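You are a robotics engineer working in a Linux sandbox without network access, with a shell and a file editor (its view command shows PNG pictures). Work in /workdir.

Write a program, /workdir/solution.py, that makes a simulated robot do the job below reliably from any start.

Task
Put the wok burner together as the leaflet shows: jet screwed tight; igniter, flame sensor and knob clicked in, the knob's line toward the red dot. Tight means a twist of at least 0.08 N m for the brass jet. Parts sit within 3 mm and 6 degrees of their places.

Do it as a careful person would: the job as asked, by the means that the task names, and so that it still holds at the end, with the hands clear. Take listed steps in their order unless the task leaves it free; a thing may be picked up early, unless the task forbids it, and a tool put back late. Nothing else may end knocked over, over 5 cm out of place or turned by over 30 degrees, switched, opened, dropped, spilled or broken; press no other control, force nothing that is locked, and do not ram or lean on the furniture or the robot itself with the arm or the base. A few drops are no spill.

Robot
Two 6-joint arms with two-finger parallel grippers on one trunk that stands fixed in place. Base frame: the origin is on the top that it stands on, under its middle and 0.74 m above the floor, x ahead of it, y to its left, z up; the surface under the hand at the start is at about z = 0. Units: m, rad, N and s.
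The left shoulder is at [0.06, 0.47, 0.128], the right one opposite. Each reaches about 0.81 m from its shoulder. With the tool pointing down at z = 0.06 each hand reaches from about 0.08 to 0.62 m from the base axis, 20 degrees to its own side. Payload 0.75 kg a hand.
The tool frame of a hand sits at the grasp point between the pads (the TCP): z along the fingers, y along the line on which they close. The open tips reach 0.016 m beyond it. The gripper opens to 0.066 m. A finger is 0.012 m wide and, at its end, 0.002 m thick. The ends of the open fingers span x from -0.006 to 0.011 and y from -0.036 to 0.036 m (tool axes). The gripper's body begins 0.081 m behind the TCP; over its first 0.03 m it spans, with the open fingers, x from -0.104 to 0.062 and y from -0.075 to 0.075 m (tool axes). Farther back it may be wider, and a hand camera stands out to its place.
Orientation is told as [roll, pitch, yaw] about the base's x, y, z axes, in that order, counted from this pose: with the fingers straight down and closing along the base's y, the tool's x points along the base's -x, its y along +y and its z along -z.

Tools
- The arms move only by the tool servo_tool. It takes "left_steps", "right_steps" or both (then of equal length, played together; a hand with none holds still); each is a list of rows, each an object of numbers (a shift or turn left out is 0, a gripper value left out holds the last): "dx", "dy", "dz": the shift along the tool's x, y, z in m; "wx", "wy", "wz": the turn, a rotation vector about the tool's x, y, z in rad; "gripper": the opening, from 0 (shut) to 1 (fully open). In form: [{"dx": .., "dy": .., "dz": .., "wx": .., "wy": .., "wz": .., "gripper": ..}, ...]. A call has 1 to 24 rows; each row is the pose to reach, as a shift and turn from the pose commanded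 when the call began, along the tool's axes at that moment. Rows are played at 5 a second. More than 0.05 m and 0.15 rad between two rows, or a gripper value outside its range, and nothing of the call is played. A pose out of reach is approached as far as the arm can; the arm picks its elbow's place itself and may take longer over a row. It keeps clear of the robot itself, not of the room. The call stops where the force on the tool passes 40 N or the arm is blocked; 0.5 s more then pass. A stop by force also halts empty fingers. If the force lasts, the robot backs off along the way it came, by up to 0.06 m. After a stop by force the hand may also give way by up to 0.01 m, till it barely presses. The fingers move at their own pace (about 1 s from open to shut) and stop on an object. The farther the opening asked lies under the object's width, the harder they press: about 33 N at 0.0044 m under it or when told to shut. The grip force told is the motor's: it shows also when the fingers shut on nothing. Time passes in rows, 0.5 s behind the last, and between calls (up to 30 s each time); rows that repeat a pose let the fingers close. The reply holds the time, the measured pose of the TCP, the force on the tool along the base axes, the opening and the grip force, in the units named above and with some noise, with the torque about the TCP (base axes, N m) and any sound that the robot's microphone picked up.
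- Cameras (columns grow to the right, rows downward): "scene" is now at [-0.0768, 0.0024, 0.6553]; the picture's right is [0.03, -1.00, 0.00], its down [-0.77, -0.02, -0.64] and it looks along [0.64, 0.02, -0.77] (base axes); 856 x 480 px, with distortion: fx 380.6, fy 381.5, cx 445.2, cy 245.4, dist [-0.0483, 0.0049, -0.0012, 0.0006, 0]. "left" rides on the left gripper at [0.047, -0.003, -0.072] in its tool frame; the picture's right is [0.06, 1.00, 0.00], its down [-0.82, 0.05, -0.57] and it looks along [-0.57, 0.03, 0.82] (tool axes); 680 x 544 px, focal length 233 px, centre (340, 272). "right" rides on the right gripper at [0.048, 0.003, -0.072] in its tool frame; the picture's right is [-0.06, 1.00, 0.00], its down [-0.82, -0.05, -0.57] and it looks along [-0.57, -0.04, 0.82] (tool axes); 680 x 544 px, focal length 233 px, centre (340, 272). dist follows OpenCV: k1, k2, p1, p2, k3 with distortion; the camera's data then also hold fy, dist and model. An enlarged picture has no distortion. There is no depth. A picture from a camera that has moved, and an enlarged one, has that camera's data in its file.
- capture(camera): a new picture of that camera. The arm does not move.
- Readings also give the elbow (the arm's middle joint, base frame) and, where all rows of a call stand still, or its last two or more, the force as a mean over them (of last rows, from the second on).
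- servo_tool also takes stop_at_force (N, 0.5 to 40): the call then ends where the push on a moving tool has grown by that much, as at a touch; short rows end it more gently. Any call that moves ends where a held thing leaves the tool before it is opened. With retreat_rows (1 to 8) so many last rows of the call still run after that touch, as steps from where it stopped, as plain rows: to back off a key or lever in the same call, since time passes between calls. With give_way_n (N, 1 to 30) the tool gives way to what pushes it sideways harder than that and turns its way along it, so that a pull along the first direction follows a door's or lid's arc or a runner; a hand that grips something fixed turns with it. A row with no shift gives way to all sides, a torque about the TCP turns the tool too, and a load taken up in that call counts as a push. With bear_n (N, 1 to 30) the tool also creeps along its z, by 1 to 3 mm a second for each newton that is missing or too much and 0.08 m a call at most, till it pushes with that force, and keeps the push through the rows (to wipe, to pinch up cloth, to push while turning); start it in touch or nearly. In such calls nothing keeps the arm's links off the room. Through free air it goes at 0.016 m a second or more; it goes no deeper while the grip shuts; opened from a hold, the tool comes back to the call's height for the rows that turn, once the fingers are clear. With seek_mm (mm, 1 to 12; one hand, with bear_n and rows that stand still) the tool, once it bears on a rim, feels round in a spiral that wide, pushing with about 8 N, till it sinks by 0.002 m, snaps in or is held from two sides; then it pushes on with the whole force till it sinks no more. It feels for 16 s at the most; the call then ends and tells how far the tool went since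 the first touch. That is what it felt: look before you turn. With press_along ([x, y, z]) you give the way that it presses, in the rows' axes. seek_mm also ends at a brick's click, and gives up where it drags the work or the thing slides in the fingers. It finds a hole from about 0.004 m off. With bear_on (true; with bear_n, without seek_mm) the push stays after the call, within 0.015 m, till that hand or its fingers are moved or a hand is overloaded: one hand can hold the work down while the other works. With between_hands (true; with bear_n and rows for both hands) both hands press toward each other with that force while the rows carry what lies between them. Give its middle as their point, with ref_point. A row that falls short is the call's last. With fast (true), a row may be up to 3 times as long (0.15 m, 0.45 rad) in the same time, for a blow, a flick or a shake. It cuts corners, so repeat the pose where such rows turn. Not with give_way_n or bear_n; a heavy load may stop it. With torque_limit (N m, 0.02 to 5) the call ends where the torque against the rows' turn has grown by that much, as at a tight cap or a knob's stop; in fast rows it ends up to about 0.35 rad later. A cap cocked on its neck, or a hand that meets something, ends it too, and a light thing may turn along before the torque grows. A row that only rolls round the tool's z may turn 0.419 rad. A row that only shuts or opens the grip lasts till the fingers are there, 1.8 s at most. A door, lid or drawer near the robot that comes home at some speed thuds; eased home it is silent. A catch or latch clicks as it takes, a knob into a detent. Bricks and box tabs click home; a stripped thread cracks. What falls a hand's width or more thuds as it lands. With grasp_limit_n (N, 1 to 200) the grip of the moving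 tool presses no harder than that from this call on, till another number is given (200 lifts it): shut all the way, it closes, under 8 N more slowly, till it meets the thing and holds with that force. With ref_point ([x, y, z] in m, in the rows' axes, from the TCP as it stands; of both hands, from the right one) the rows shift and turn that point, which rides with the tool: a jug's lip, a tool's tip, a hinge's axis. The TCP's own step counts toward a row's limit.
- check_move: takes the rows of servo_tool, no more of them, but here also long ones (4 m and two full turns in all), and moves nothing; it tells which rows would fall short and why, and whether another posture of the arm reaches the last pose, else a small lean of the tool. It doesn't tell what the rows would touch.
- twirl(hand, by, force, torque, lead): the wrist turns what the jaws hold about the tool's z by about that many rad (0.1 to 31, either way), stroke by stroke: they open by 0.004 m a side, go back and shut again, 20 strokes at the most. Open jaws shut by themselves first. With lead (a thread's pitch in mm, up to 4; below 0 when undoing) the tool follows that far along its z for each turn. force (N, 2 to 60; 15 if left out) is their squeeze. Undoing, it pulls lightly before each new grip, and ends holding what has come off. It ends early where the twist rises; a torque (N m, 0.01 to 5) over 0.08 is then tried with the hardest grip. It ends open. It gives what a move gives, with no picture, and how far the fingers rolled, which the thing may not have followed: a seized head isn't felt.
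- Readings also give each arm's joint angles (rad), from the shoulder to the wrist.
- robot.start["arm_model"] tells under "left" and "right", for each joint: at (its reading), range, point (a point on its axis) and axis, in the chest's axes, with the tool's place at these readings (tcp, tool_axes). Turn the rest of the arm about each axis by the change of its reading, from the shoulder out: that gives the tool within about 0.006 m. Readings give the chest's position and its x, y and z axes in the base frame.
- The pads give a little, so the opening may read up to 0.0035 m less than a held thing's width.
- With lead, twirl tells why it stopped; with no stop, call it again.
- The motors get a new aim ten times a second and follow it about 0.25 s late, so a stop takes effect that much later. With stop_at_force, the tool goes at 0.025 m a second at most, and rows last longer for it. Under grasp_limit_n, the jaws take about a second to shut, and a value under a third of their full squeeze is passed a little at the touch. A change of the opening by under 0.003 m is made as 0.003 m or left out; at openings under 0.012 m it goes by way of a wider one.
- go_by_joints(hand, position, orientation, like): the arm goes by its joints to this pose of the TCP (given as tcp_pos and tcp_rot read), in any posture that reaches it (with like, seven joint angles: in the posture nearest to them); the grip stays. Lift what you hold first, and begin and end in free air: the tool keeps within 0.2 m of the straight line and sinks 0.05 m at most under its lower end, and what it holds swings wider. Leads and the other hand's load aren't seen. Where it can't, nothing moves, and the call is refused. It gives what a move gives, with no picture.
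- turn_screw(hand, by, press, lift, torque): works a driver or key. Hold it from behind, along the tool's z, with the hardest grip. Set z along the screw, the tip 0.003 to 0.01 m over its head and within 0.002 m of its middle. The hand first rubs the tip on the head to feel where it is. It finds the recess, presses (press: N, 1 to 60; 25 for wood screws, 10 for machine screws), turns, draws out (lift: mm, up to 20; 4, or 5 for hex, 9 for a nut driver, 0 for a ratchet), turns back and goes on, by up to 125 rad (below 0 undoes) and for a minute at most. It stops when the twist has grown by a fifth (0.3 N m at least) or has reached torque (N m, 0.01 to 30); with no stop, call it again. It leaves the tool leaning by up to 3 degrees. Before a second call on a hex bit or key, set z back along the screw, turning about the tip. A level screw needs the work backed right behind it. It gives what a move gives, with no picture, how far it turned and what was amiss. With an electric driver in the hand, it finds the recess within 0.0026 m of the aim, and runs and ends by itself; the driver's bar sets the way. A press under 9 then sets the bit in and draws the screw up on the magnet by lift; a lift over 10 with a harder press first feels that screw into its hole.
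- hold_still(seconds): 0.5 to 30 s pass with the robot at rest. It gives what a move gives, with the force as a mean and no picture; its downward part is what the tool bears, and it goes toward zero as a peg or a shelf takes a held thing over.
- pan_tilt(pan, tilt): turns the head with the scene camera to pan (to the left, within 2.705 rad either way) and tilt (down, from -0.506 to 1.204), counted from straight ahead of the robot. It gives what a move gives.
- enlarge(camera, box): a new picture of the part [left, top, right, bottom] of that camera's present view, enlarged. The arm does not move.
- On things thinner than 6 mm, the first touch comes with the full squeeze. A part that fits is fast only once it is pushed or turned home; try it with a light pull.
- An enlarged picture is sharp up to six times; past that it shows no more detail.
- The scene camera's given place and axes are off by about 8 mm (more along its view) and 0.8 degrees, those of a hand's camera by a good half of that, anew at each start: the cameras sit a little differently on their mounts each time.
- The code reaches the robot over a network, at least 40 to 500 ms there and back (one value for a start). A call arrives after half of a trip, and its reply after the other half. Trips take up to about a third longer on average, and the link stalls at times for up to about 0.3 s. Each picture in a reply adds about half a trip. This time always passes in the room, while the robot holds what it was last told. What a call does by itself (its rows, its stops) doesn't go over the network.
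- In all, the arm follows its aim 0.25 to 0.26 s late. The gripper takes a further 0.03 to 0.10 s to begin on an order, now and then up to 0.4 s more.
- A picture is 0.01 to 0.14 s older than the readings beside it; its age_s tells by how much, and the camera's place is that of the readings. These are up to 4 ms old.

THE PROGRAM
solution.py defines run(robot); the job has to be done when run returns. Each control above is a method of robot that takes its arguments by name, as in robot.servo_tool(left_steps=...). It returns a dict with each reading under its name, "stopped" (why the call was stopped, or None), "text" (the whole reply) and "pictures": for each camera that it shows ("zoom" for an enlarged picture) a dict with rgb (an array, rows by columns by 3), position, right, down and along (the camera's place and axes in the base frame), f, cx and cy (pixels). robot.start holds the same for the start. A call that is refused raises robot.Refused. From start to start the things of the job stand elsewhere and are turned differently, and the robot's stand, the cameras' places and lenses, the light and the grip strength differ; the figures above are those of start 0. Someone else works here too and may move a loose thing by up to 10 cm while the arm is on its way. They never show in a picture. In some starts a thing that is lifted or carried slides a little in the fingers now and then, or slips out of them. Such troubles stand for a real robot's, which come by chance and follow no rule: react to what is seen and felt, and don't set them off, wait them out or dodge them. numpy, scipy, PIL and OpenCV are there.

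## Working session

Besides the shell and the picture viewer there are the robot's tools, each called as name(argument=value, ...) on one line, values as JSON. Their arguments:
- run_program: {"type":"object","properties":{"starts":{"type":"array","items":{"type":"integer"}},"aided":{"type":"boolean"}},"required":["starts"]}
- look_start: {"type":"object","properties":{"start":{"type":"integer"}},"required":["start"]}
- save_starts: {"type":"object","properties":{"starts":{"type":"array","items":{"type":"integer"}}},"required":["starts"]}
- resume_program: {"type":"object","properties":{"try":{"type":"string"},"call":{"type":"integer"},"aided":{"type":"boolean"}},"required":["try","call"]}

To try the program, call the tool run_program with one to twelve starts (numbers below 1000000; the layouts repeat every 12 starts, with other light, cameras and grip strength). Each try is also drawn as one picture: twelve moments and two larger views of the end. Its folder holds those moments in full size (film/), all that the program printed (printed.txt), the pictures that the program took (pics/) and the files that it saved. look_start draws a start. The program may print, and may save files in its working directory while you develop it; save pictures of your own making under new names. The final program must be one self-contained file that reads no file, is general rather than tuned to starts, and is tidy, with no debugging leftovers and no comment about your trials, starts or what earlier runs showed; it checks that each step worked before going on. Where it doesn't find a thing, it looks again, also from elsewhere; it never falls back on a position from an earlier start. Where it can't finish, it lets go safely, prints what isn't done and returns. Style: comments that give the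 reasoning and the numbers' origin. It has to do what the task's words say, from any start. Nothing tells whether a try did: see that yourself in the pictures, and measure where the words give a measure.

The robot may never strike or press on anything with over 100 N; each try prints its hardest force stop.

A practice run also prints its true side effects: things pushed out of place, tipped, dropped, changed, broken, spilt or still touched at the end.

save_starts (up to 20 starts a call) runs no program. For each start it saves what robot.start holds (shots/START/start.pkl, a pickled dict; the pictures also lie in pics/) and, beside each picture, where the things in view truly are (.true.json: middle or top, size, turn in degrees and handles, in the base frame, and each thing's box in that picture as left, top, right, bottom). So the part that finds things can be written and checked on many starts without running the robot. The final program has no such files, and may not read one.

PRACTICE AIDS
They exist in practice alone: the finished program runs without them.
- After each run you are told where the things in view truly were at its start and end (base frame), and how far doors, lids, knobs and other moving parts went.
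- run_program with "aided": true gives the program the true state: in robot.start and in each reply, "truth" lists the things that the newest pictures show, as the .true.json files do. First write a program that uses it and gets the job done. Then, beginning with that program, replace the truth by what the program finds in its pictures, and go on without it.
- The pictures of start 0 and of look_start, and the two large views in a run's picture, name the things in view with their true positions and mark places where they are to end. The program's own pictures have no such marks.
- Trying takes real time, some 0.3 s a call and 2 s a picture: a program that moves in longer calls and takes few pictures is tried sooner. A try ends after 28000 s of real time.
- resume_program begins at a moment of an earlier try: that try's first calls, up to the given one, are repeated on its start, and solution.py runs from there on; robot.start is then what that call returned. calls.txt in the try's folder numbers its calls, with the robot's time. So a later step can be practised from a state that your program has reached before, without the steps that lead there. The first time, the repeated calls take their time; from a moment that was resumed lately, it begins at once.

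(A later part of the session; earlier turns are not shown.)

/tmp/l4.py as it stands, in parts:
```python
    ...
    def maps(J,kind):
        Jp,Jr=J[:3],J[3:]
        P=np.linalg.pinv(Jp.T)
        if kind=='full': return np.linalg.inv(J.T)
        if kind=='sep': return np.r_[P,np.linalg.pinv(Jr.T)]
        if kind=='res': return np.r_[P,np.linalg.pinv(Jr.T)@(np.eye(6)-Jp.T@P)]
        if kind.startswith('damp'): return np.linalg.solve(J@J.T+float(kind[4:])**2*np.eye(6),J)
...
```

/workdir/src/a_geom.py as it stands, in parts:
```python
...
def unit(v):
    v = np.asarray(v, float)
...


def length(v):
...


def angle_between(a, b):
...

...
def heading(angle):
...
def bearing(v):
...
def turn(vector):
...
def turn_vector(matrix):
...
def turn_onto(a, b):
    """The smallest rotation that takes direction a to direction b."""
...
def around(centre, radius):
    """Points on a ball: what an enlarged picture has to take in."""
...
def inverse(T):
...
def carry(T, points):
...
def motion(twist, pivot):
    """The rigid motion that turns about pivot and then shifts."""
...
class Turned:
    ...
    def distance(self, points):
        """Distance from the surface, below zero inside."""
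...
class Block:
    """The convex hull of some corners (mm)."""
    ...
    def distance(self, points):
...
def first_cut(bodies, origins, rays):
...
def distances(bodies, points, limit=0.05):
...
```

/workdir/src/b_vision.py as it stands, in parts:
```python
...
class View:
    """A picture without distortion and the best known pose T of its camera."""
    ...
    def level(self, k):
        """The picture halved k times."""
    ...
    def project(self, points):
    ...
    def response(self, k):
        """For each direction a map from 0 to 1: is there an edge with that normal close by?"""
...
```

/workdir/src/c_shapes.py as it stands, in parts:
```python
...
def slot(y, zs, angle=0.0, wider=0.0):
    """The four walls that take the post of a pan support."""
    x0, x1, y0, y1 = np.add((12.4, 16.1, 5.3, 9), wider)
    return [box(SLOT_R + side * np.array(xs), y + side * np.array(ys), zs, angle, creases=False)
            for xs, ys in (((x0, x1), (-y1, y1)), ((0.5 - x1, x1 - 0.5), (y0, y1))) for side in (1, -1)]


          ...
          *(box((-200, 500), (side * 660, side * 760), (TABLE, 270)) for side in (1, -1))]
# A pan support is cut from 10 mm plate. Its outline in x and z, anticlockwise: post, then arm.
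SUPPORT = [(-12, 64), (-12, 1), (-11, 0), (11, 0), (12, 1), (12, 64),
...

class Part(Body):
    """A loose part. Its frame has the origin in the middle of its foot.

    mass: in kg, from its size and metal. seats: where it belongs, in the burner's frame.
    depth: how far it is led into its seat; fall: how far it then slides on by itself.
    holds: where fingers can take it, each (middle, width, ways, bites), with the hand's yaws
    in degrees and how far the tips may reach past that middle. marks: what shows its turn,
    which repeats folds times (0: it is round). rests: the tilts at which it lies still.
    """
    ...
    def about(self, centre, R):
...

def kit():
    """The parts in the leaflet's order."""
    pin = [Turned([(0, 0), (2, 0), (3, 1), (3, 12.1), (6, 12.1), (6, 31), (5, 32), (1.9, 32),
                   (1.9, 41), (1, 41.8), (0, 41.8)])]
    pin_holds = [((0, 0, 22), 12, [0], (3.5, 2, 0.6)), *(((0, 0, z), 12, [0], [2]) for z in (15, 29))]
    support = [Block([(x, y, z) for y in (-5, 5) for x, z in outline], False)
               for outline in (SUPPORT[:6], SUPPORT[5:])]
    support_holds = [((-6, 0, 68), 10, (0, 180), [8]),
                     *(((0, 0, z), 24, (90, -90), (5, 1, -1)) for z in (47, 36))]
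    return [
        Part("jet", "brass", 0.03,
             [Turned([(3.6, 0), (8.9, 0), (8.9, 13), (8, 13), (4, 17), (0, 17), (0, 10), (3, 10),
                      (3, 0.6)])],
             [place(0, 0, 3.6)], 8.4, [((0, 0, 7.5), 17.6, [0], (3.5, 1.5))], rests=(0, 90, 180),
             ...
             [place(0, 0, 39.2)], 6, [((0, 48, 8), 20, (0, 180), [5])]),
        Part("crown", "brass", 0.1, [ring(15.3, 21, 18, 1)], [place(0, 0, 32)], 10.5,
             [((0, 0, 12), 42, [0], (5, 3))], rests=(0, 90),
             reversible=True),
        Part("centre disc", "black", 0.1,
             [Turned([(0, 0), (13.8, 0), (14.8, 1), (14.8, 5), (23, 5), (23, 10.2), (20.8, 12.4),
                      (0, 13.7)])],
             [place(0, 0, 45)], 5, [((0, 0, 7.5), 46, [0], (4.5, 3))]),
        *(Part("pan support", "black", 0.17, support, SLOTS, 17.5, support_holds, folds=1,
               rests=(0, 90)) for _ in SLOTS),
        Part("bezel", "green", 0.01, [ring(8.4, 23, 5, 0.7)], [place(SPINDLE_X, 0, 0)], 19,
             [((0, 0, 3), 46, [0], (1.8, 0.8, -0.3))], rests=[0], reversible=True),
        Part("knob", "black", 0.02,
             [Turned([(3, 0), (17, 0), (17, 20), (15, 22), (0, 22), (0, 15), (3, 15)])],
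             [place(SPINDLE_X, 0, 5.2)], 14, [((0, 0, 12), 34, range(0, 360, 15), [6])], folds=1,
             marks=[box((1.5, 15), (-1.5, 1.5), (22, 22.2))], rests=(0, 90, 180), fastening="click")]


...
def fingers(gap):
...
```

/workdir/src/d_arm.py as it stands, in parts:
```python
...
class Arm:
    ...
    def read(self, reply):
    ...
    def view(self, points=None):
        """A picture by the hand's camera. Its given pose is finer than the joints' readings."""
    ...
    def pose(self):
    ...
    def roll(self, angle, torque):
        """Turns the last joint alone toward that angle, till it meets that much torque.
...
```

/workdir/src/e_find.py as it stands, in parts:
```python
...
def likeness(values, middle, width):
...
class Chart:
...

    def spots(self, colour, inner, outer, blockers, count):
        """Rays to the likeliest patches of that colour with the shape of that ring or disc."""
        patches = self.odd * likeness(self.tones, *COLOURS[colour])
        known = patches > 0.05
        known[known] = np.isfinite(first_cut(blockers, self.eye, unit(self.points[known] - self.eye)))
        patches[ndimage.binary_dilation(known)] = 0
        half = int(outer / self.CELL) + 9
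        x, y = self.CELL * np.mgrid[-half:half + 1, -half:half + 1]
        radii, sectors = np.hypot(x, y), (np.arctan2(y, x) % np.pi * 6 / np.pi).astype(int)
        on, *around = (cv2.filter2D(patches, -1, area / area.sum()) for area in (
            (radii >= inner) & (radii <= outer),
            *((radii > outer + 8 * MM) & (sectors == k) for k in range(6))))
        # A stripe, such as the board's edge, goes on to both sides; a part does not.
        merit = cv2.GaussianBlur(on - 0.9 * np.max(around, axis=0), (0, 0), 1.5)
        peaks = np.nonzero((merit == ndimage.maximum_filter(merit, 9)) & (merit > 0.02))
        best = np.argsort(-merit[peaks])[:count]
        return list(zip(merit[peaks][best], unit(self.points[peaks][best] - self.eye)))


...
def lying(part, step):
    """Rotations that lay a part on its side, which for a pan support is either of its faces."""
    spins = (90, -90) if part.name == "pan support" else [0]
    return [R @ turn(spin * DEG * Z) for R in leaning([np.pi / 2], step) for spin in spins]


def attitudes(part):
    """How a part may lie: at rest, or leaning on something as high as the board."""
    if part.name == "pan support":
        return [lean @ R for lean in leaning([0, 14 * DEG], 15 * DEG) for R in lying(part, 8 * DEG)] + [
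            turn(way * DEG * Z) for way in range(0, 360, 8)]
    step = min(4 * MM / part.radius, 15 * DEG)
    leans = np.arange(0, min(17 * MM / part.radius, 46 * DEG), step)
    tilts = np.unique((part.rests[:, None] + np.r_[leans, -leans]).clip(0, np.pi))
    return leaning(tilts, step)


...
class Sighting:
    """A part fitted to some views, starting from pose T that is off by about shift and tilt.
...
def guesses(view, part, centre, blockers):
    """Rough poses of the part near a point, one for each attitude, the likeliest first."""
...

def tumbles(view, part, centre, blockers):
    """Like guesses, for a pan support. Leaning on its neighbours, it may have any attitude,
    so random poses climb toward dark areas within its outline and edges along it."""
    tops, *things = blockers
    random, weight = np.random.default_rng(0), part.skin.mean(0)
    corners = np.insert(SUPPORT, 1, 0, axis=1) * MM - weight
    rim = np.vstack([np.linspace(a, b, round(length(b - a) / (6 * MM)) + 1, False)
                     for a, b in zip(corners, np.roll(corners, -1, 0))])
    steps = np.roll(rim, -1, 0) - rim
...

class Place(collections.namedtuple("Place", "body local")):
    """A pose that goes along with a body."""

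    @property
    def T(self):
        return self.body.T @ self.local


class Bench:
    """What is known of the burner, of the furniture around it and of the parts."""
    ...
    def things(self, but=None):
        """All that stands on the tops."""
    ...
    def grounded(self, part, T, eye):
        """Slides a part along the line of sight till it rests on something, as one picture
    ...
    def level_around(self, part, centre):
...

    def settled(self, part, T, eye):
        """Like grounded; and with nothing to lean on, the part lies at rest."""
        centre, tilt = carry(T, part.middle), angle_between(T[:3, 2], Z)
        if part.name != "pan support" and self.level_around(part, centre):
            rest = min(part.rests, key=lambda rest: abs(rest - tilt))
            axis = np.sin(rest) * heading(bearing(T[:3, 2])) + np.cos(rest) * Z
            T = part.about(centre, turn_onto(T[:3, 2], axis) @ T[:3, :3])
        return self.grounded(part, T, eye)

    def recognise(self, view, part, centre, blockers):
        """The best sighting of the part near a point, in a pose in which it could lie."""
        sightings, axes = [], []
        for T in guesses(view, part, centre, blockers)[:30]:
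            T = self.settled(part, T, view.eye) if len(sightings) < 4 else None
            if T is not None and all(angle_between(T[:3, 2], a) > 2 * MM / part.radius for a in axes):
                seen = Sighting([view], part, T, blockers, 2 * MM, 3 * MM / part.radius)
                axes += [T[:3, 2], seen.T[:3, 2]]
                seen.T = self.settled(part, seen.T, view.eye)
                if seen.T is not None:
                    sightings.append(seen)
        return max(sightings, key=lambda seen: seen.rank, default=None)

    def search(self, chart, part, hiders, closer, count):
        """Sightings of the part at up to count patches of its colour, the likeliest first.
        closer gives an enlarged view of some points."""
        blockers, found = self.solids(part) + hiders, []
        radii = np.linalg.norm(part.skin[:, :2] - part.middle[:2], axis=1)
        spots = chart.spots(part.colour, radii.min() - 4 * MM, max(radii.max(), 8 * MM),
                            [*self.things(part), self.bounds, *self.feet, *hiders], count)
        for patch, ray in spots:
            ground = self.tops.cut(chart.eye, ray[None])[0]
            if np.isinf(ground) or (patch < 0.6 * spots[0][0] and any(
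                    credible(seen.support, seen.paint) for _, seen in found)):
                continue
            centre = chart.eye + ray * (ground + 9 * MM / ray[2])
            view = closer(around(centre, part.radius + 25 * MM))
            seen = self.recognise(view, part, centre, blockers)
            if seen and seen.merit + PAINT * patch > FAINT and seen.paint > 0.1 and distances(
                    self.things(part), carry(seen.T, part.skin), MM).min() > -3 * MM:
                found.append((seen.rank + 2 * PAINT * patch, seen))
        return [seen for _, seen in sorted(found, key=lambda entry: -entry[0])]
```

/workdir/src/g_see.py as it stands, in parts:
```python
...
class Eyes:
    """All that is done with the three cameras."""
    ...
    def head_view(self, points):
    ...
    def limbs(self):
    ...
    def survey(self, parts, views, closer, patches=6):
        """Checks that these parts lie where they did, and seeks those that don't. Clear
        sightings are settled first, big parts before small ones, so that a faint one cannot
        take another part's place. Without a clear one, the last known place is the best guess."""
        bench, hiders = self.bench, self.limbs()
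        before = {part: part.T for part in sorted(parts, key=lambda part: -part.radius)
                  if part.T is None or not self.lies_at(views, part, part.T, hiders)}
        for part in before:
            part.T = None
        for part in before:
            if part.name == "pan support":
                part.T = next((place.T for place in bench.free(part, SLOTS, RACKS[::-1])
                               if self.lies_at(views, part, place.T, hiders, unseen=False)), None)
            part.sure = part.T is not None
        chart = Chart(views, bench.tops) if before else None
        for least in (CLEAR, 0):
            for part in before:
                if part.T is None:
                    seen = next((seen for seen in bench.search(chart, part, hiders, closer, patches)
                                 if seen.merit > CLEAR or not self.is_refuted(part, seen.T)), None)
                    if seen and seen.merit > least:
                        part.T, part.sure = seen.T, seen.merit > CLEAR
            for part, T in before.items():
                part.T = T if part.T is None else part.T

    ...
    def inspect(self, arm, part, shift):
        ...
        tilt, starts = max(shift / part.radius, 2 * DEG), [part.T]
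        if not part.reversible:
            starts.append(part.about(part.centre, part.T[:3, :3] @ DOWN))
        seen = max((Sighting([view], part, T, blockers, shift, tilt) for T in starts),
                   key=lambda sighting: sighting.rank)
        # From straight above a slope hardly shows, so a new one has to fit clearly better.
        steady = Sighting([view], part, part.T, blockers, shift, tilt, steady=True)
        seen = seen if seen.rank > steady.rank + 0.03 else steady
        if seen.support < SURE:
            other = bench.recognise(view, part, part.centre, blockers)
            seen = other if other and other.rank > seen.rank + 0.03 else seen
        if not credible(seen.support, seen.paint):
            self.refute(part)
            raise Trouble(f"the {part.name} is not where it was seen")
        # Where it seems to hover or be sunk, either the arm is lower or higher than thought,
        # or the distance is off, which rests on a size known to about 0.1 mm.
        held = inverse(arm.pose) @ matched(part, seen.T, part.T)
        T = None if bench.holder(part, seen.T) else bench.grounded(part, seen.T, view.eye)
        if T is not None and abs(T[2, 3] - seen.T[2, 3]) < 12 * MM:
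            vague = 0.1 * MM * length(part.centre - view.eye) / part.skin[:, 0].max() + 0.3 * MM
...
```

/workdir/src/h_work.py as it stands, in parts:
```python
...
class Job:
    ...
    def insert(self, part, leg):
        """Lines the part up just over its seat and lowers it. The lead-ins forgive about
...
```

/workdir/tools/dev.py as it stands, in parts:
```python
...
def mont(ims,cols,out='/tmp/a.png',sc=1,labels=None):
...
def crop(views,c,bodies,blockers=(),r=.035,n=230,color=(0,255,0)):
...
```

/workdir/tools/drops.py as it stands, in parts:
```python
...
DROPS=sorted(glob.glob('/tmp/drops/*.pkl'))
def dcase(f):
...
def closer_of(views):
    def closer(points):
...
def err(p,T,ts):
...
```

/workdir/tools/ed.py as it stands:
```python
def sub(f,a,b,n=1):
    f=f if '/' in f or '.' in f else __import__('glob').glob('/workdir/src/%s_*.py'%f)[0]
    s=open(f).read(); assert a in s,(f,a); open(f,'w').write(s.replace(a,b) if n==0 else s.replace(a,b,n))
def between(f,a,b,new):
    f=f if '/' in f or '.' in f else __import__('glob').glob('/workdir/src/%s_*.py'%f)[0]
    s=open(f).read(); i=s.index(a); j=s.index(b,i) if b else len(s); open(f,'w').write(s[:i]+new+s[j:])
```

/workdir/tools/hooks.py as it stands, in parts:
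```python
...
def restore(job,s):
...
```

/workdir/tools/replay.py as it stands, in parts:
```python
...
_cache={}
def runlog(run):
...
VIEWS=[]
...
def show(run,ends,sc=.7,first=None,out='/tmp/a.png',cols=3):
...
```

View /tmp/a.png

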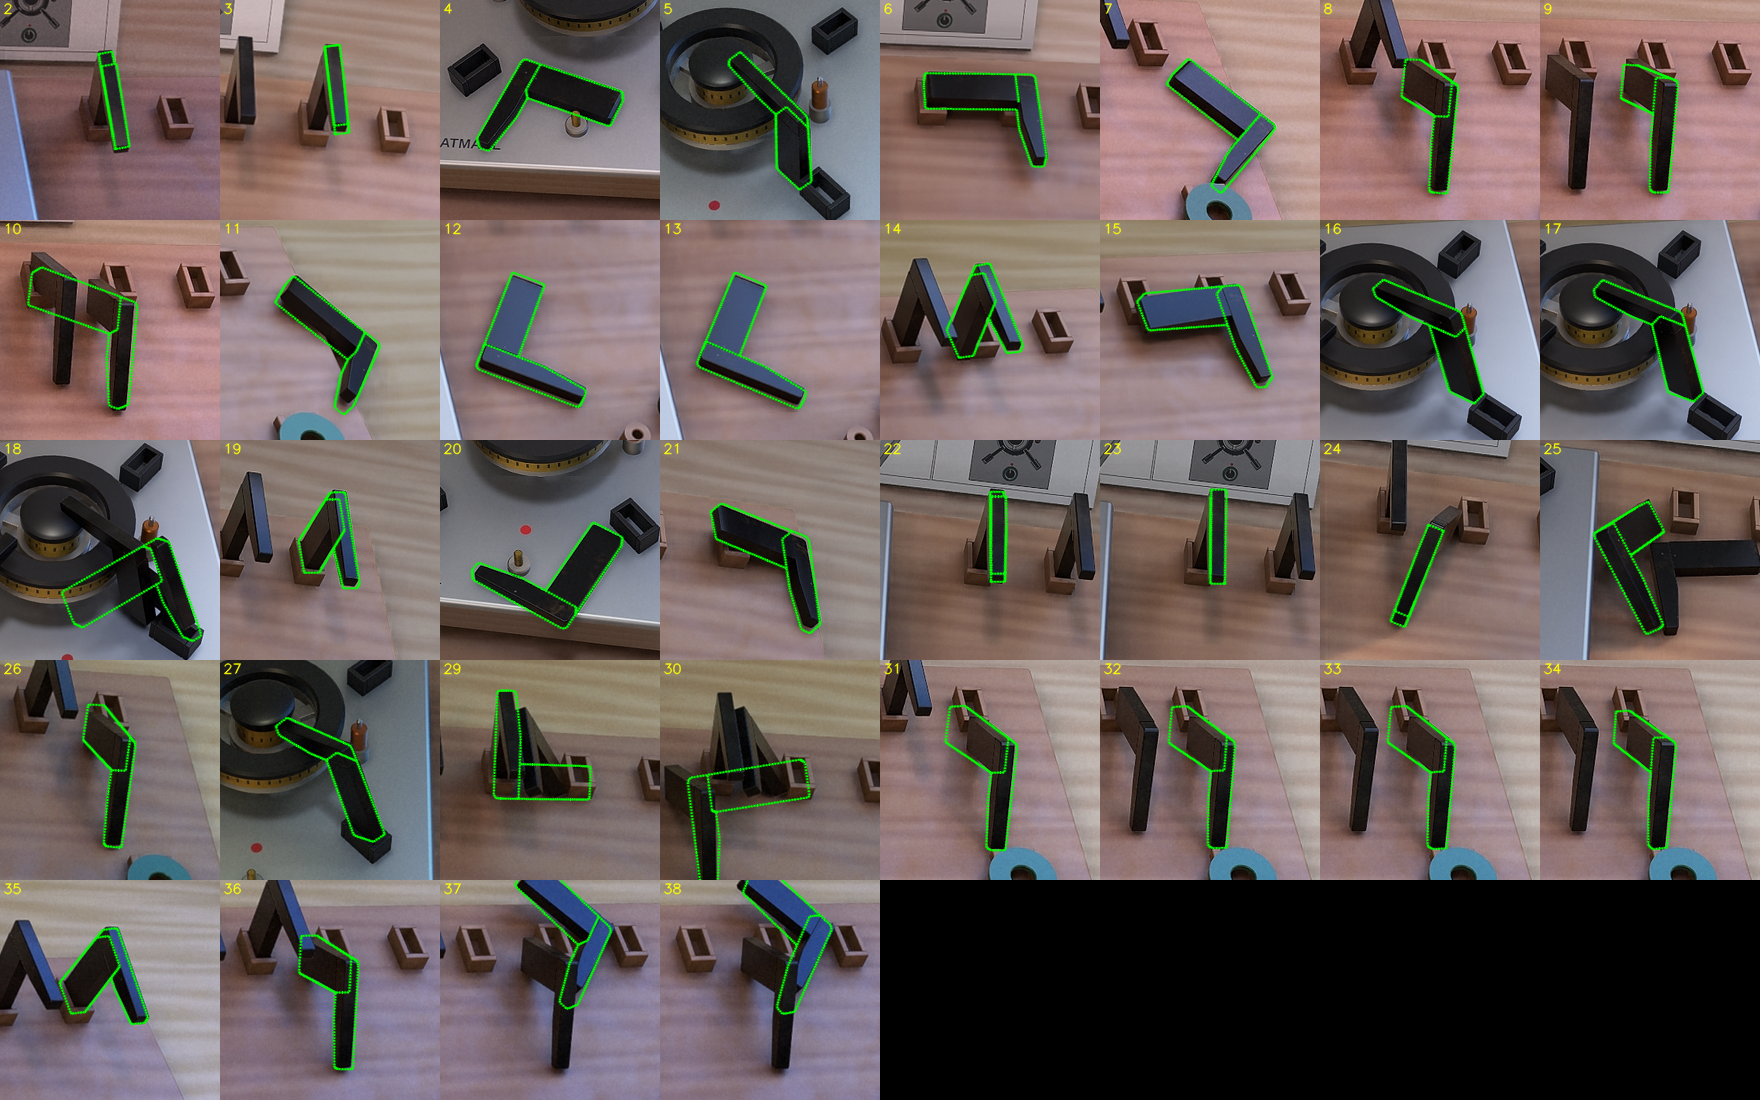

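```bash
cd /workdir && grep -n "pan support" src/*.py | cut -c1-150 && cat > /tmp/e2.py <<'E'
exec(open('/workdir/tools/ed.py').read())
between('c','# A pan support is cut from','class Part(Body)','\n\n')
between('c','    support = [Block(','    return [\n        Part("jet"','')
between('c','        *(Part("pan support"','        Part("bezel"','        *(Support() for _ in SLOTS),\n')
sub('c','''def kit():''','''class Support(Part):
    """A pan support: a post and an arm, cut from 10 mm plate."""

    OUTLINE = [(-12, 64), (-12, 1), (-11, 0), (11, 0), (12, 1), (12, 64),       # x and z, anticlockwise
               (12, 75.8), (9.8, 78), (-60.8, 78), (-62, 76.8), (-62, 70.5), (-60.8, 69.3), (-30, 64)]
    # Which way is up for it at rest: on a face, its foot, its top, its back, or on foot and tip.
    UPS = np.array([Y, -Y, Z, -Z, -X, unit((70, 0, 50))])

    def __init__(self):
        solids = [Block([(x, y, z) for y in (-5, 5) for x, z in outline], False)
                  for outline in (self.OUTLINE[:6], self.OUTLINE[5:])]
        holds = [((-6, 0, 68), 10, (0, 180), [8]),
                 *(((0, 0, z), 24, (90, -90), (5, 1, -1)) for z in (47, 36))]
        super().__init__("pan support", "black", 0.17, solids, SLOTS, 17.5, holds, folds=1,
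                         rests=(0, 90))

    def edges(self, eye):
        """The joint between post and arm does not show."""
        found = super().edges(eye)
        x, _, z = carry(inverse(self.T), found[0]).T / MM
        return [column[(abs(z - 64) > 0.1) | (x < -11.9)] for column in found]


def kit():''')
for f in 'efg':
    s=open(__import__('glob').glob('/workdir/src/%s_*.py'%f)[0]).read()
    if 'part.name == "pan support"' in s: sub(f,'part.name == "pan support"','isinstance(part, Support)',0)
between('e','''    if isinstance(part, Support):
        return [lean @ R''','    step = min(4 * MM / part.radius','')
between('e','def tumbles(','class Place(','''class Silhouette:
    """Rates thousands of poses of a pan support in one view at once, by the dark area
    within its outline and the edges along it. A pose is a rotation and the place of its weight."""

    def __init__(self, view, part, centre, things):
        self.view, weight = view, part.skin.mean(0)
        corners = np.insert(part.OUTLINE, 1, 0, axis=1) * MM - weight
        rim = np.vstack([np.linspace(a, b, round(length(b - a) / (6 * MM)), False)
                         for a, b in zip(corners, np.roll(corners, -1, 0))])
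        self.steps = np.roll(rim, -1, 0) - rim
        self.rim, self.walls = rim + self.steps / 2, np.cross(Y, self.steps) * 10 * MM
        grid = np.mgrid[-59:12:7, 0:1, 4:78:7].reshape(3, -1).T * MM
        self.face = grid[part.at(np.eye(4)).distance(grid, MM) < 0] - weight
        self.level = int(np.log2(view.f / length(centre - view.eye) * 1.5 * MM).clip(0, 3))
        # Red tells black from wood and steel even where it mirrors the sky. Known things don't count.
        red = view.level(self.level)[..., 0]
        self.dark = np.tanh((np.percentile(red, 65) - 0.4 - red) / 0.15)
        v, u = np.nonzero(self.dark > -0.5)
        rays = view.rays(np.c_[u, v] * 2 ** self.level)
        self.dark[v, u] *= np.isinf(first_cut(things, view.eye + 35 * MM * rays, rays))

    def merit(self, R, spots, coarse):
        def look(maps, level, points, *layer):
            pixels = self.view.project(points @ R.swapaxes(1, 2) + spots[:, None])[0]
            u, v = (pixels / 2 ** level).round().astype(int).transpose(2, 0, 1)
            return maps[(*layer, v.clip(0, maps.shape[-2] - 1), u.clip(0, maps.shape[-1] - 1))]

        sight = (unit(self.view.eye - spots)[:, None] @ R)[:, 0]
        facing, near = sight @ self.walls.T, 5 * MM * np.sign(sight[:, None] * Y)
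        area = (look(self.dark, self.level, self.rim) * facing.clip(0)).sum(1)
        area += look(self.dark, self.level, self.face + near).sum(1) * abs(sight[:, 1]) * (7 * MM) ** 2
        # Where a wall shows, the outline runs along the far face.
        outline = self.rim - near * np.sign(facing)[..., None]
        du, dv, _ = (self.steps @ R.swapaxes(1, 2) @ self.view.T[:3, :3]).transpose(2, 0, 1)
        direction = np.round(np.arctan2(-du, dv) / np.pi * DIRECTIONS).astype(int) % DIRECTIONS
        edges = look(self.view.response(self.level + coarse), self.level + coarse, outline, direction)
        # Both as shares: of twice a face's area, and of the way round it.
        return area / 0.005 + ((edges - FAINT) * np.hypot(du, dv)).sum(1) / 0.3


def tumbles(views, part, centre, blockers):
    """Like guesses, for a pan support. Leaning on its neighbours it may have any attitude,
    so random poses climb side by side, ever fewer and in ever smaller steps."""
    def hover(R, spots):
        """By how much it is sunk into the tops, or higher above them than a rack or slot."""
        above = spots * [1, 1, 0] + 0.3 * Z
        room = spots[:, 2] + (R[:, 2] @ corners.T).min(1) - 0.3 + tops.cut(above, 0 * above - Z)
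        return abs(room - room.clip(0, 18 * MM)).clip(0, 0.1)

    def merit(R, spots, coarse):
        return np.mean([one.merit(R, spots, coarse) for one in shown], 0) - hover(R, spots) / 0.1

    (tops, *things), random, weight = blockers, np.random.default_rng(0), part.skin.mean(0)
    corners = np.vstack([solid.corners for solid in part.solids]) - weight
    shown = [Silhouette(view, part, centre, things) for view in views]
    R = Rotation.from_quat(random.normal(size=(50000, 4))).as_matrix()
    spots = (centre + random.normal(0, 14 * MM, (len(R), 3))
             + random.uniform(-0.05, 0.1, (len(R), 1)) * unit(views[-1].eye - centre))
    best = np.argsort(hover(R, spots))[:15000]
    best = best[np.argsort(-merit(R[best], spots[best], True))]
    for stage, count in enumerate((900, 600, 400, 250, 160, 100, 70, 50, 40, 40)):
        moves = random.normal(size=(count, 16, 6)) * 0.8 ** stage
        moves[:, 0] = 0
        moves, parents = moves.reshape(-1, 6), best[:count].repeat(16)
        R = Rotation.from_rotvec(moves[:, 3:] * 10 * DEG).as_matrix() @ R[parents]
        spots = spots[parents] + moves[:, :3] * 4 * MM
        merits = merit(R, spots, stage < 5).reshape(count, 16)
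        best = (16 * np.arange(count) + merits.argmax(1))[np.argsort(-merits.max(1))]
    return [pose(spots[k], R[k]) @ pose(-weight) for k in best]


''')
between('e','    def settled(self','    def search(self, chart','''    def settled(self, part, T, eye):
        """Like grounded; and with nothing to lean on, the part lies at rest."""
        centre, tilt = carry(T, part.middle), angle_between(T[:3, 2], Z)
        if isinstance(part, Support):
            up = max(part.UPS @ T[:3, :3].T, key=lambda up: up[2])
            T = motion(np.r_[0, 0, 0, turn_vector(turn_onto(up, Z))], carry(T, part.skin.mean(0))) @ T
        elif self.level_around(part, centre):
            rest = min(part.rests, key=lambda rest: abs(rest - tilt))
            axis = np.sin(rest) * heading(bearing(T[:3, 2])) + np.cos(rest) * Z
            T = part.about(centre, turn_onto(T[:3, 2], axis) @ T[:3, :3])
        return self.grounded(part, T, eye)

    def recognise(self, view, part, centre, blockers):
        """The best sighting of the part near a point, in a pose in which it could lie."""
        if isinstance(part, Support):
            return self.recognise_support([view], part, centre, blockers)
        sightings, axes = [], []
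        for T in guesses(view, part, centre, blockers)[:30]:
            T = self.settled(part, T, view.eye) if len(sightings) < 4 else None
            if T is not None and all(angle_between(T[:3, 2], a) > 2 * MM / part.radius for a in axes):
                seen = Sighting([view], part, T, blockers, 2 * MM, 3 * MM / part.radius)
                axes += [T[:3, 2], seen.T[:3, 2]]
                seen.T = self.settled(part, seen.T, view.eye)
                if seen.T is not None:
                    sightings.append(seen)
        return max(sightings, key=lambda seen: seen.rank, default=None)

    def recognise_support(self, views, part, centre, blockers):
        """Mirrored in depth, a support has nearly the same outline. A second view tells the
        two apart; else the one is preferred that rests on something."""
        sightings, tried = [], []
        for T in tumbles(views, part, centre, blockers):
            for T in (self.settled(part, T, views[0].eye), T):
                if T is not None and len(tried) < 16 and all(
                        (T * other)[:3, :3].sum() < 2.99 for other in tried):     # 6 degrees apart
                    seen = Sighting(views, part, T, blockers, 2.5 * MM, 4 * DEG)
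                    seen.rank += 0.05 * (self.grounded(part, seen.T, views[0].eye) is not None)
                    sightings.append(seen)
                    tried += [T, seen.T]
        return max(sightings, key=lambda seen: seen.rank)

''')
E
python3 /tmp/e2.py
cat > /tmp/t2.py <<'E'
exec(open('/workdir/tools/drops.py').read())
ims=[];lab=[]
for i,f in list(enumerate(DROPS))[int(sys.argv[1])::2]:
    job,views,lost,ts=dcase(f); b=job.bench; closer=closer_of(views)
    if not lost or not ts: continue
    t0=time.time(); Eyes.survey.__closure__ and None
    D.robot=type('R',(),dict(n=0,t=0,truth=None))(); D.out=open('/dev/null','w')
    job.eyes.survey(lost,views,closer)
    print(i,os.path.basename(f)[:-4],[t['tilt'] for t in ts],[None if p.T is None else (np.round(err(p,p.T,ts)).tolist(),p.sure) for p in lost],'%.1fs'%(time.time()-t0))
E
python3 /tmp/t2.py 0 > /tmp/o0 & python3 /tmp/t2.py 1 > /tmp/o1; wait; sort -n /tmp/o0 /tmp/o1
```

```text
src/c_shapes.py:18:    """The four walls that take the post of a pan support."""
src/c_shapes.py:56:# A pan support is cut from 10 mm plate. Its outline in x and z, anticlockwise: post, then arm.
src/c_shapes.py:141:        *(Part("pan support", "black", 0.17, support, SLOTS, 17.5, support_holds, folds=1,
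src/e_find.py:116:    """Rotations that lay a part on its side, which for a pan support is either of its faces."""
src/e_find.py:117:    spins = (90, -90) if part.name == "pan support" else [0]
src/e_find.py:123:    if part.name == "pan support":
src/e_find.py:193:    """Like guesses, for a pan support. Leaning on its neighbours, it may have any attitude,
src/e_find.py:349:        if part.name != "pan support" and self.level_around(part, centre):
src/f_plan.py:99:        if part.name == "pan support":      # stands safely only in a slot or rack
src/g_see.py:85:            if part.name == "pan support":
2 028_157_0871 [17] [([9.0, -17.0], True)] 0.8s
4 030_173_0677 [90] [([1.0, 2.0], np.True_)] 2.3s
6 030_180_1006 [90] [([6.0, -0.0], np.True_)] 6.2s
8 032_182_1167 [54] [([4.0, -0.0], np.True_)] 4.6s
10 032_182_1514 [56, 54] [([3.0, -1.0], np.True_), ([4.0, -0.0], np.True_)] 8.6s
12 032_183_0993 [90] [([3.0, -0.0], np.True_)] 2.0s
14 032_183_1118 [0] [([18.0, 0.0], True)] 0.6s
16 032_183_1243 [21] [([5.0, -2.0], np.True_)] 8.5s
18 032_183_1613 [66, 12] [([11.0, 70.0], np.False_), ([392.0, 104.0], np.False_)] 10.8s
20 032_184_0982 [6, 90] [([2.0, -6.0], True), ([4.0, -1.0], np.True_)] 3.4s
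22 032_184_1098 [6] [([2.0, -6.0], True)] 0.7s
24 032_184_1189 [9, 54] [([4.0, -9.0], True), ([401.0, 52.0], np.False_)] 3.4s
26 032_185_1097 [54] [([6.0, -1.0], np.True_)] 3.5s
30 032_185_1994 [54, 6, 34] [([4.0, -6.0], True), ([4.0, -1.0], np.True_), ([404.0, 26.0], np.False_)] 12.5s
32 032_186_1033 [63, 54] [([1.0, -1.0], np.True_), ([10.0, 0.0], np.True_)] 16.2s
34 032_186_1610 [56, 63, 54] [([5.0, -1.0], np.True_), ([66.0, -49.0], np.True_), ([10.0, 0.0], np.True_)] 23.8s
36 032_191_0923 [54] [([4.0, -3.0], np.True_)] 2.1s
38 032_191_1332 [54, 106, 54] [([3.0, -1.0], np.True_), ([2.0, -1.0], np.True_), ([370.0, 59.0], np.False_)] 22.9sbash: 10860 Killed                     python3 /tmp/t2.py 1 > /tmp/o1
```

```bash
cd /workdir && free -m | head -2 && cat > /tmp/e3.py <<'E'
exec(open('/workdir/tools/ed.py').read())
sub('e','''        red = view.level(self.level)[..., 0]''','''        red = view.level(self.level + 1)[..., 0]''')
sub('e','np.c_[u, v] * 2 ** self.level)','np.c_[u, v] * 2 ** (self.level + 1))')
sub('e','''        def look(maps, level, points, *layer):
            pixels = self.view.project(points @ R.swapaxes(1, 2) + spots[:, None])[0]
            u, v = (pixels / 2 ** level).round().astype(int).transpose(2, 0, 1)
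''','''        def look(maps, points, *layer):
            pixels = self.view.project(points @ R.swapaxes(1, 2) + spots[:, None])[0]
            u, v = (pixels / round(self.view.size[0] / maps.shape[-1]) + 0.5).astype(int).transpose(2, 0, 1)
''')
sub('e','look(self.dark, self.level, ','look(self.dark, ',0)
sub('e','self.level + coarse, outline','outline')
between('e','    def recognise(self','        sightings, axes','''    def recognise(self, view, part, centre, blockers):
        """The best sighting of the part near a point, in a pose in which it could lie."""
        if isinstance(part, Support):
            return self.recognise_support([view], part, centre, blockers)
''')
between('e','    def recognise_support','    def search(self, chart','''    def recognise_support(self, views, part, centre, blockers):
        """Mirrored in depth, a support has nearly the same outline. A second view tells the
        two apart, and so does whether it could lie there."""
        sightings, tried, eye = [], [], views[0].eye
        for order, rough in enumerate(tumbles(views, part, centre, blockers)):
            for T in (self.settled(part, rough, eye), rough):
                if T is not None and len(sightings) < 10 and all(
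                        (T * other)[:3, :3].sum() < 2.99 for other in tried):     # 6 degrees apart
                    seen = Sighting(views[:1], part, T, blockers, 2.5 * MM, 4 * DEG)
                    resting = self.grounded(part, seen.T, eye)
                    seen.T = seen.T if resting is None or views[1:] else resting
                    seen.rank += (0.05 * (resting is not None) - 0.15 * self.clashes(part, seen.T)
                                  - 0.002 * order * len(views[1:]))
                    sightings.append(seen)
                    tried += [T, seen.T]
        return max(sightings, key=lambda seen: seen.rank)

    def clashes(self, part, T):
        return distances(self.things(part), carry(T, part.skin), MM).min() < -3 * MM

''')
sub('e''',''' and distances(
                    self.things(part), carry(seen.T, part.skin), MM).min() > -3 * MM:''',''' and (
                    not self.clashes(part, seen.T)):''')
sub('e','''    R = Rotation.from_quat(random.normal(size=(50000, 4))).as_matrix()
''','''    R = Rotation.from_quat(random.normal(size=(50000, 4))).as_matrix()
    R[:6000] = [turn(way * DEG * Z) @ turn_onto(up, Z) for up in part.UPS for way in range(0, 360, 9)] * 25
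''')
sub('g','''        if seen.support < SURE:
            other = bench.recognise(view, part, part.centre, blockers)
            seen = other if other and other.rank > seen.rank + 0.03 else seen
''','''        other = None
        # A support's long straight edges fit many a wrong pose by up to 0.7.
        if isinstance(part, Support) and (seen.support < 0.7 or not part.sure):
            area = around(part.centre, part.radius + 30 * MM)
            other = bench.recognise_support([arm.view(area), self.head_view(area)], part,
                                            carry(part.T, part.skin.mean(0)), blockers + self.limbs())
        elif seen.support < SURE:
            other = bench.recognise(view, part, part.centre, blockers)
        seen = other if other and other.rank > seen.rank + 0.03 else seen
''')
sub('g','''                        part.T, part.sure = seen.T, seen.merit > CLEAR
''','''                        part.T, part.sure = seen.T, seen.merit > CLEAR and not isinstance(part, Support)
''')
sub('/tmp/t2.py','    t0=time','    VIEWS.clear(); t0=time')
E
python3 /tmp/e3.py; python3 /tmp/t2.py 0 > /tmp/o0 & python3 /tmp/t2.py 1 > /tmp/o1; wait; sort -n /tmp/o0 /tmp/o1 | sed 's/, False//g; s/, np.False_//g'; grep -h "inspect.*support" runs/030*/out.txt | sed 's/.*tilt [0-9]*\/[0-9]* //' | awk '{print $1}' | cut -c1-3 | sort | uniq -c
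```

```text
               total        used        free      shared  buff/cache   available
Mem:            3984         362        3615          13         235        3622
2 028_157_0871 [17] [([9.0, -17.0], True)] 0.7s
3 028_163_0884 [0] [([2.0, 0.0], True)] 0.7s
4 030_173_0677 [90] [([5.0, 2.0])] 2.1s
5 030_178_0936 [0] [([29.0, 0.0], True)] 0.7s
6 030_180_1006 [90] [([3.0, -0.0])] 6.2s
7 032_182_1091 [90] [([3.0, -1.0])] 5.0s
8 032_182_1167 [54] [([1.0, -1.0])] 4.8s
9 032_182_1374 [54, 54] [([2.0, -0.0]), ([1.0, -0.0])] 10.6s
10 032_182_1514 [56, 54] [([1.0, -1.0]), ([1.0, -0.0])] 9.3s
11 032_183_0881 [103] [([39.0, 23.0])] 3.4s
12 032_183_0993 [90] [([1.0, -0.0])] 2.0s
13 032_183_1029 [90] [([1.0, -0.0])] 2.1s
14 032_183_1118 [0] [([18.0, 0.0], True)] 0.6s
15 032_183_1183 [89] [([3.0, -1.0])] 4.6s
16 032_183_1243 [21] [([1.0, -1.0])] 9.0s
17 032_183_1445 [112, 21] [([1.0, -1.0]), ([2.0, 0.0])] 17.4s
18 032_183_1613 [66, 12] [([8.0, 69.0]), ([388.0, 104.0])] 11.0s
19 032_184_0905 [6] [([2.0, -6.0], True)] 0.5s
20 032_184_0982 [6, 90] [([2.0, -6.0], True), ([1.0, -1.0])] 3.2s
21 032_184_1051 [6, 107] [([2.0, -6.0], True), ([4.0, 1.0])] 2.2s
22 032_184_1098 [6] [([2.0, -6.0], True)] 0.6s
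23 032_184_1121 [6] [([2.0, -6.0], True)] 0.6s
24 032_184_1189 [9, 54] [([4.0, -9.0], True), ([390.0, 31.0])] 3.4s
25 032_184_1494 [65] [([3.0, -2.0])] 3.4s
26 032_185_1097 [54] [([3.0, -1.0])] 3.3s
27 032_185_1139 [28] [([12.0, -28.0], True)] 0.7s
29 032_185_1456 [6, 33] [([4.0, -6.0], True), ([403.0, 45.0])] 6.3s
30 032_185_1994 [54, 6, 34] [([4.0, -6.0], True), ([33.0, 114.0]), ([404.0, 53.0])] 13.7s
31 032_186_0845 [54] [([4.0, -1.0])] 8.9s
32 032_186_1033 [63, 54] [([0.0, -1.0]), ([1.0, 0.0])] 17.2s
33 032_186_1385 [90, 63, 54] [([0.0, 0.0]), ([1.0, 0.0]), ([0.0, -1.0])] 18.0s
34 032_186_1610 [56, 63, 54] [([34.0, 115.0]), ([28.0, 34.0]), ([1.0, 0.0])] 17.5s
35 032_191_0836 [10] [([6.0, -10.0], True)] 0.6s
36 032_191_0923 [54] [([3.0, -3.0])] 1.9s
37 032_191_1082 [106, 54] [([1.0, -1.0]), ([366.0, 33.0])] 15.4s
38 032_191_1332 [54, 106, 54] [([1.0, -1.0]), ([2.0, -1.0]), ([369.0, 46.0])] 23.0s
      3 0.5
      5 0.6
     20 0.7
     79 0.8
     39 0.9
```

```bash
cd /workdir && cat > /tmp/t3.py <<'E'
exec(open('/workdir/tools/drops.py').read())
ims=[];lab=[]
D.robot=type('R',(),dict(n=0,t=0,truth=None))(); D.out=open('/dev/null','w')
rs=Bench.recognise_support
def spy(self,views,part,centre,bl):
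    s=rs(self,views,part,centre,bl); print('  ',np.round(min(length(t['centre']-centre) for t in ts)/MM),np.round(err(part,s.T,ts)),'%.2f %.2f %.2f'%(s.merit,s.paint,s.rank),self.clashes(part,s.T))
    ims.append(crop(views,centre,[part.at(s.T)],r=.075,n=200)); lab.append(i); return s
Bench.recognise_support=spy
for i in map(int,sys.argv[1:]):
    job,views,lost,ts=dcase(DROPS[i]); b=job.bench; closer=closer_of(views); VIEWS.clear(); print(i)
    job.eyes.survey(lost,views,closer)
mont(ims,8,labels=lab)
E
python3 /tmp/t3.py 24 37 29 11
```

```text
24
   375.0 [390.  31.] 0.45 0.67 0.65 False
   375.0 [390.  31.] 0.45 0.67 0.65 False
37
   12.0 [31. -0.] 0.62 0.10 0.65 False
   13.0 [ 1. -1.] 0.63 0.27 0.76 False
   58.0 [ 2. -1.] 0.68 0.09 0.75 False
   33.0 [1. 0.] 0.78 0.07 0.85 False
   317.0 [350.  61.] 0.21 0.54 0.37 False
   351.0 [366.  33.] 0.46 0.63 0.70 False
   27.0 [ 1. -0.] 0.76 0.07 0.83 False
   33.0 [1. 0.] 0.78 0.07 0.85 False
   317.0 [350.  61.] 0.21 0.54 0.37 False
   351.0 [366.  33.] 0.46 0.63 0.70 False
   27.0 [ 1. -0.] 0.76 0.07 0.83 False
29
   46.0 [3. 0.] 0.80 0.39 0.77 True
   389.0 [403.  45.] 0.46 0.66 0.66 False
   46.0 [3. 0.] 0.80 0.39 0.77 True
   389.0 [403.  45.] 0.46 0.66 0.66 False
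11
   37.0 [39. 23.] 0.56 0.88 0.82 False
   37.0 [39. 23.] 0.56 0.88 0.82 False
```

View /tmp/a.png

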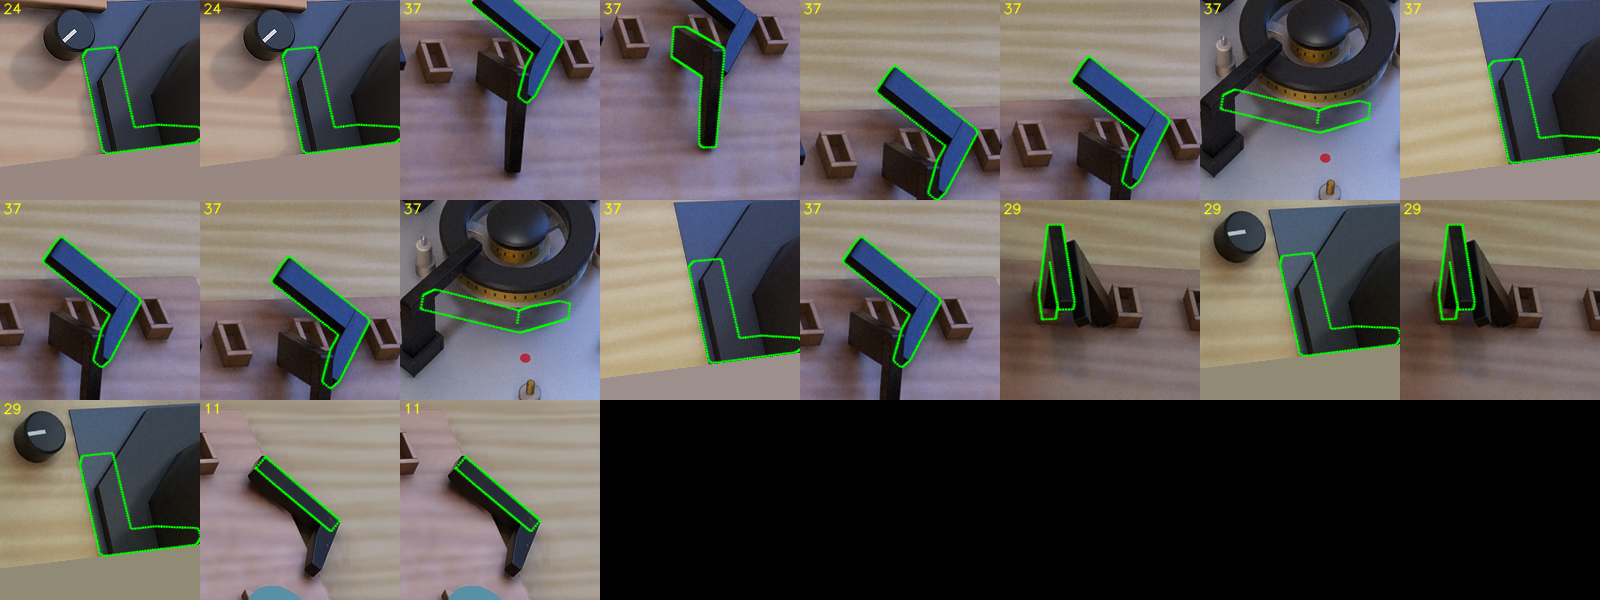

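```bash
cd /workdir && cat > /tmp/e4.py <<'E'
exec(open('/workdir/tools/ed.py').read())
sub('e','''        self.dark[v, u] *= np.isinf(first_cut(things, view.eye + 35 * MM * rays, rays))
''','''        self.fresh = np.ones_like(red)
        self.fresh[v, u] = np.isinf(first_cut(things, view.eye + 35 * MM * rays, rays))
        self.fresh = ndimage.minimum_filter(self.fresh, 3)
        self.dark *= self.fresh
''')
sub('e','''        return area / 0.005 + ((edges - FAINT) * np.hypot(du, dv)).sum(1) / 0.3''','''        return area / 0.005 + ((edges - FAINT) * look(self.fresh, outline) * np.hypot(du, dv)).sum(1) / 0.3''')
sub('e','''    return [pose(spots[k], R[k]) @ pose(-weight) for k in best]''','''    return [(merits.flat[k], pose(spots[k], R[k]) @ pose(-weight)) for k in best]''')
between('e','        sightings, tried, eye = [], [], views','    def clashes','''        found, tried, eye = [], [], views[0].eye
        for merit, rough in tumbles(views, part, centre, blockers):
            for T in (self.settled(part, rough, eye), rough):
                # The sums are 1 + 2 cos of the angle between two poses: 18 and 6 degrees.
                if T is not None and len(found) < 10 and (T * rough)[:3, :3].sum() > 2.9 and all(
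                        (T * other)[:3, :3].sum() < 2.99 for other in tried):
                    seen = Sighting(views[:1], part, T, blockers, 2.5 * MM, 4 * DEG)
                    resting = self.grounded(part, seen.T, eye)
                    seen.T = seen.T if resting is None or views[1:] else resting
                    found.append((seen.support + merit + 0.1 * (resting is not None)
                                  - 0.2 * self.clashes(part, seen.T), seen))
                    tried += [T, seen.T]
        return max(found, key=lambda entry: entry[0])[1]

''')
sub('e','''            if seen and seen.merit + PAINT * patch > FAINT and seen.paint > 0.1 and (
                    not self.clashes(part, seen.T)):''','''            if seen and seen.merit + PAINT * patch > FAINT and not self.clashes(part, seen.T) and (
                    seen.paint > 0.1 or seen.merit > CLEAR and isinstance(part, Support)):''')
sub('e','''    def spots(self, colour, inner, outer, blockers, count):
        """Rays to the likeliest patches of that colour with the shape of that ring or disc."""
        patches = self.odd * likeness(self.tones, *COLOURS[colour])
''','''    def spots(self, part, blockers, count):
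        """Rays to the likeliest patches with the part's colour and size."""
        patches = self.odd * likeness(self.tones, *COLOURS[part.colour])
''')
sub('e','''        half = int(outer / self.CELL) + 9
''','''        radii = np.linalg.norm(part.skin[:, :2] - part.middle[:2], axis=1)
        inner, outer = radii.min() - 4 * MM, max(radii.max(), 8 * MM)
        beyond = 8 * MM + (part.radius if isinstance(part, Support) else outer)
        half = int(beyond / self.CELL) + 5
''')
sub('e','(radii > outer + 8 * MM)','(radii > beyond)')
between('e','''        radii = np.linalg.norm(part.skin[:, :2] - part.middle[:2], axis=1)
        spots = chart''','        for patch, ray in spots','''        spots = chart.spots(part, [*self.things(part), self.bounds, *self.feet, *hiders], count)
''')
sub('g','''            part.sure = part.T is not None
''','''            part.sure = part.T is not None and before[part] is None
''')
E
python3 /tmp/e4.py; python3 /tmp/t2.py 0 > /tmp/o0 & python3 /tmp/t2.py 1 > /tmp/o1; wait; sort -n /tmp/o0 /tmp/o1 | sed 's/, False//g; s/, np.False_//g; s/\.0//g; s/[][()]//g' | cut -d' ' -f1,3- | paste - - -
```

```text
2 17 9, -17, True 0.6s	3 0 2, 0, True 0.7s	4 90 5, 2 3.7s
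5 0 29, 0, True 0.7s	6 90 3, -0 2.2s	7 90 3, 0 2.2s
8 54 1, -1 5s	9 54, 54 1, -0, 29, 36 12.5s	10 56, 54 30, 115, 33, 115 9.4s
11 103 5, 4 2.1s	12 90 1, -0 7.5s	13 90 1, -0 8s
14 0 18, 0, True 0.6s	15 89 3, -0 2.1s	16 21 1, -1 10.2s
17 112, 21 1, -1, 2, 0 17.6s	18 66, 12 21, 81, 414, 35 14.2s	19 6 2, -6, True 0.5s
20 6, 90 2, -6, True, 1, -1 2s	21 6, 107 2, -6, True, 5, 1 2.2s	22 6 2, -6, True 0.6s
23 6 2, -6, True 0.6s	24 9, 54 4, -9, True, 33, 122 4.7s	25 65 56, 86 3.7s
26 54 3, -1 2.1s	27 28 12, -28, True 0.7s	29 6, 33 4, -6, True, 402, 49 14.4s
30 54, 6, 34 4, -6, True, 2, -1, 33, 90 24.4s	31 54 4, -1 3.4s	32 63, 54 4, -1, 1, 0 12.7s
33 90, 63, 54 0, -0, 25, 110, 0, -1 17.2s	34 56, 63, 54 0, -1, 1, 0, 65, -45 21.9s	35 10 6, -10, True 0.5s
36 54 1, -1 2s	37 106, 54 1, -1, 1, 0 3.7s	38 54, 106, 54 2, -1, 2, -1, 1, 0 7.7s
```

```bash
cd /workdir && python3 - <<'E'
exec(open('/workdir/tools/ed.py').read())
sub('e','seen.support + merit + 0.1','seen.support + merit / 2 + 0.1')
E
cat > /tmp/t4.py <<'E'
exec(open('/workdir/tools/drops.py').read())
ims=[];lab=[]
for i,f in list(enumerate(DROPS))[int(sys.argv[1]):int(sys.argv[2])]:
    job,views,lost,ts=dcase(f); b=job.bench; closer=closer_of(views); VIEWS.clear()
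    if not lost or not ts: continue
    r,s,n=os.path.basename(f)[:-4].split('_'); run='%s_start%s'%(r,s)
    if run not in _cache: _cache.clear()
    L,files,recs=runlog(run)
    rec=next((x for x in recs if x[0]>int(n) and x[2]=='inspect' and x[0]<int(n)+60),None)
    if rec is None: continue
    Ts=[p.T for p in b.parts]; restore(job,rec[4]); b=job.bench
    arm=[a for a in job.arms if a.name==rec[3][0][1]][0]; part=b.parts[rec[3][1][1]]; T0=part.T
    for p,T in zip(b.parts,Ts): p.T=T
    c=carry(T0,part.skin.mean(0))
    if min(length(t['centre']-c) for t in ts)>.07: continue
    v=View(pic(files[rec[0]+1][0]),arm.pose@arm.eye); h=closer(around(c,part.radius+30*MM)); t0=time.time()
    s=b.recognise_support([v,h],part,c,b.solids(part)+[arm.fingers()])
    print(i,[t['tilt'] for t in ts],np.round(err(part,s.T,ts)),'%.2f %.1fs'%(s.support,time.time()-t0))
    ims.append(crop([v],c,[part.at(s.T)],[arm.fingers()],r=.075,n=200)); lab.append(i)
mont(ims,8,'/tmp/a%s.png'%sys.argv[1],labels=lab)
E
python3 /tmp/t4.py 0 19 > /tmp/o0 & python3 /tmp/t4.py 19 99 > /tmp/o1; wait; cat /tmp/o0 /tmp/o1 | paste - - -; python3 -c "
from PIL import Image; import numpy as np
Image.fromarray(np.vstack([np.array(Image.open('/tmp/a%d.png'%k)) for k in (0,19)])).save('/tmp/a.png')"
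```

```text
2 [17] [ 2. -0.] 0.80 1.9s	3 [0] [4. 3.] 0.90 1.7s	4 [90] [2. 1.] 0.90 1.8s
5 [0] [2. 0.] 0.72 2.0s	6 [90] [ 4. -0.] 0.73 1.9s	7 [90] [ 3. -1.] 0.74 1.8s
8 [54] [ 3. -1.] 0.96 1.8s	9 [54, 54] [ 3. -1.] 0.81 1.8s	10 [56, 54] [2. 1.] 0.55 1.8s
12 [90] [ 3. -0.] 0.84 1.9s	13 [90] [ 2. -0.] 0.89 1.8s	14 [0] [4. 2.] 0.92 1.8s
15 [89] [ 2. -2.] 0.79 1.7s	16 [21] [ 2. -0.] 0.79 2.2s	17 [112, 21] [3. 2.] 0.71 1.9s
18 [66, 12] [10. 98.] 0.57 2.0s	19 [6] [22. 17.] 0.84 1.9s	20 [6, 90] [ 3. -1.] 0.75 1.8s
21 [6, 107] [4. 0.] 0.81 1.7s	24 [9, 54] [ 2. -1.] 0.69 1.8s	25 [65] [ 2. -0.] 0.66 1.9s
26 [54] [ 5. -2.] 0.89 1.9s	27 [28] [2. 9.] 0.76 2.0s	29 [6, 33] [2. 2.] 0.68 1.8s
30 [54, 6, 34] [21. 30.] 0.53 1.8s	31 [54] [ 4. -1.] 0.80 1.9s	32 [63, 54] [ 5. -0.] 0.78 1.9s
34 [56, 63, 54] [ 3. -0.] 0.70 1.8s	35 [10] [3. 1.] 0.87 1.8s	36 [54] [ 2. -1.] 0.80 1.8s
38 [54, 106, 54] [ 2. -1.] 0.79 1.8s		
```

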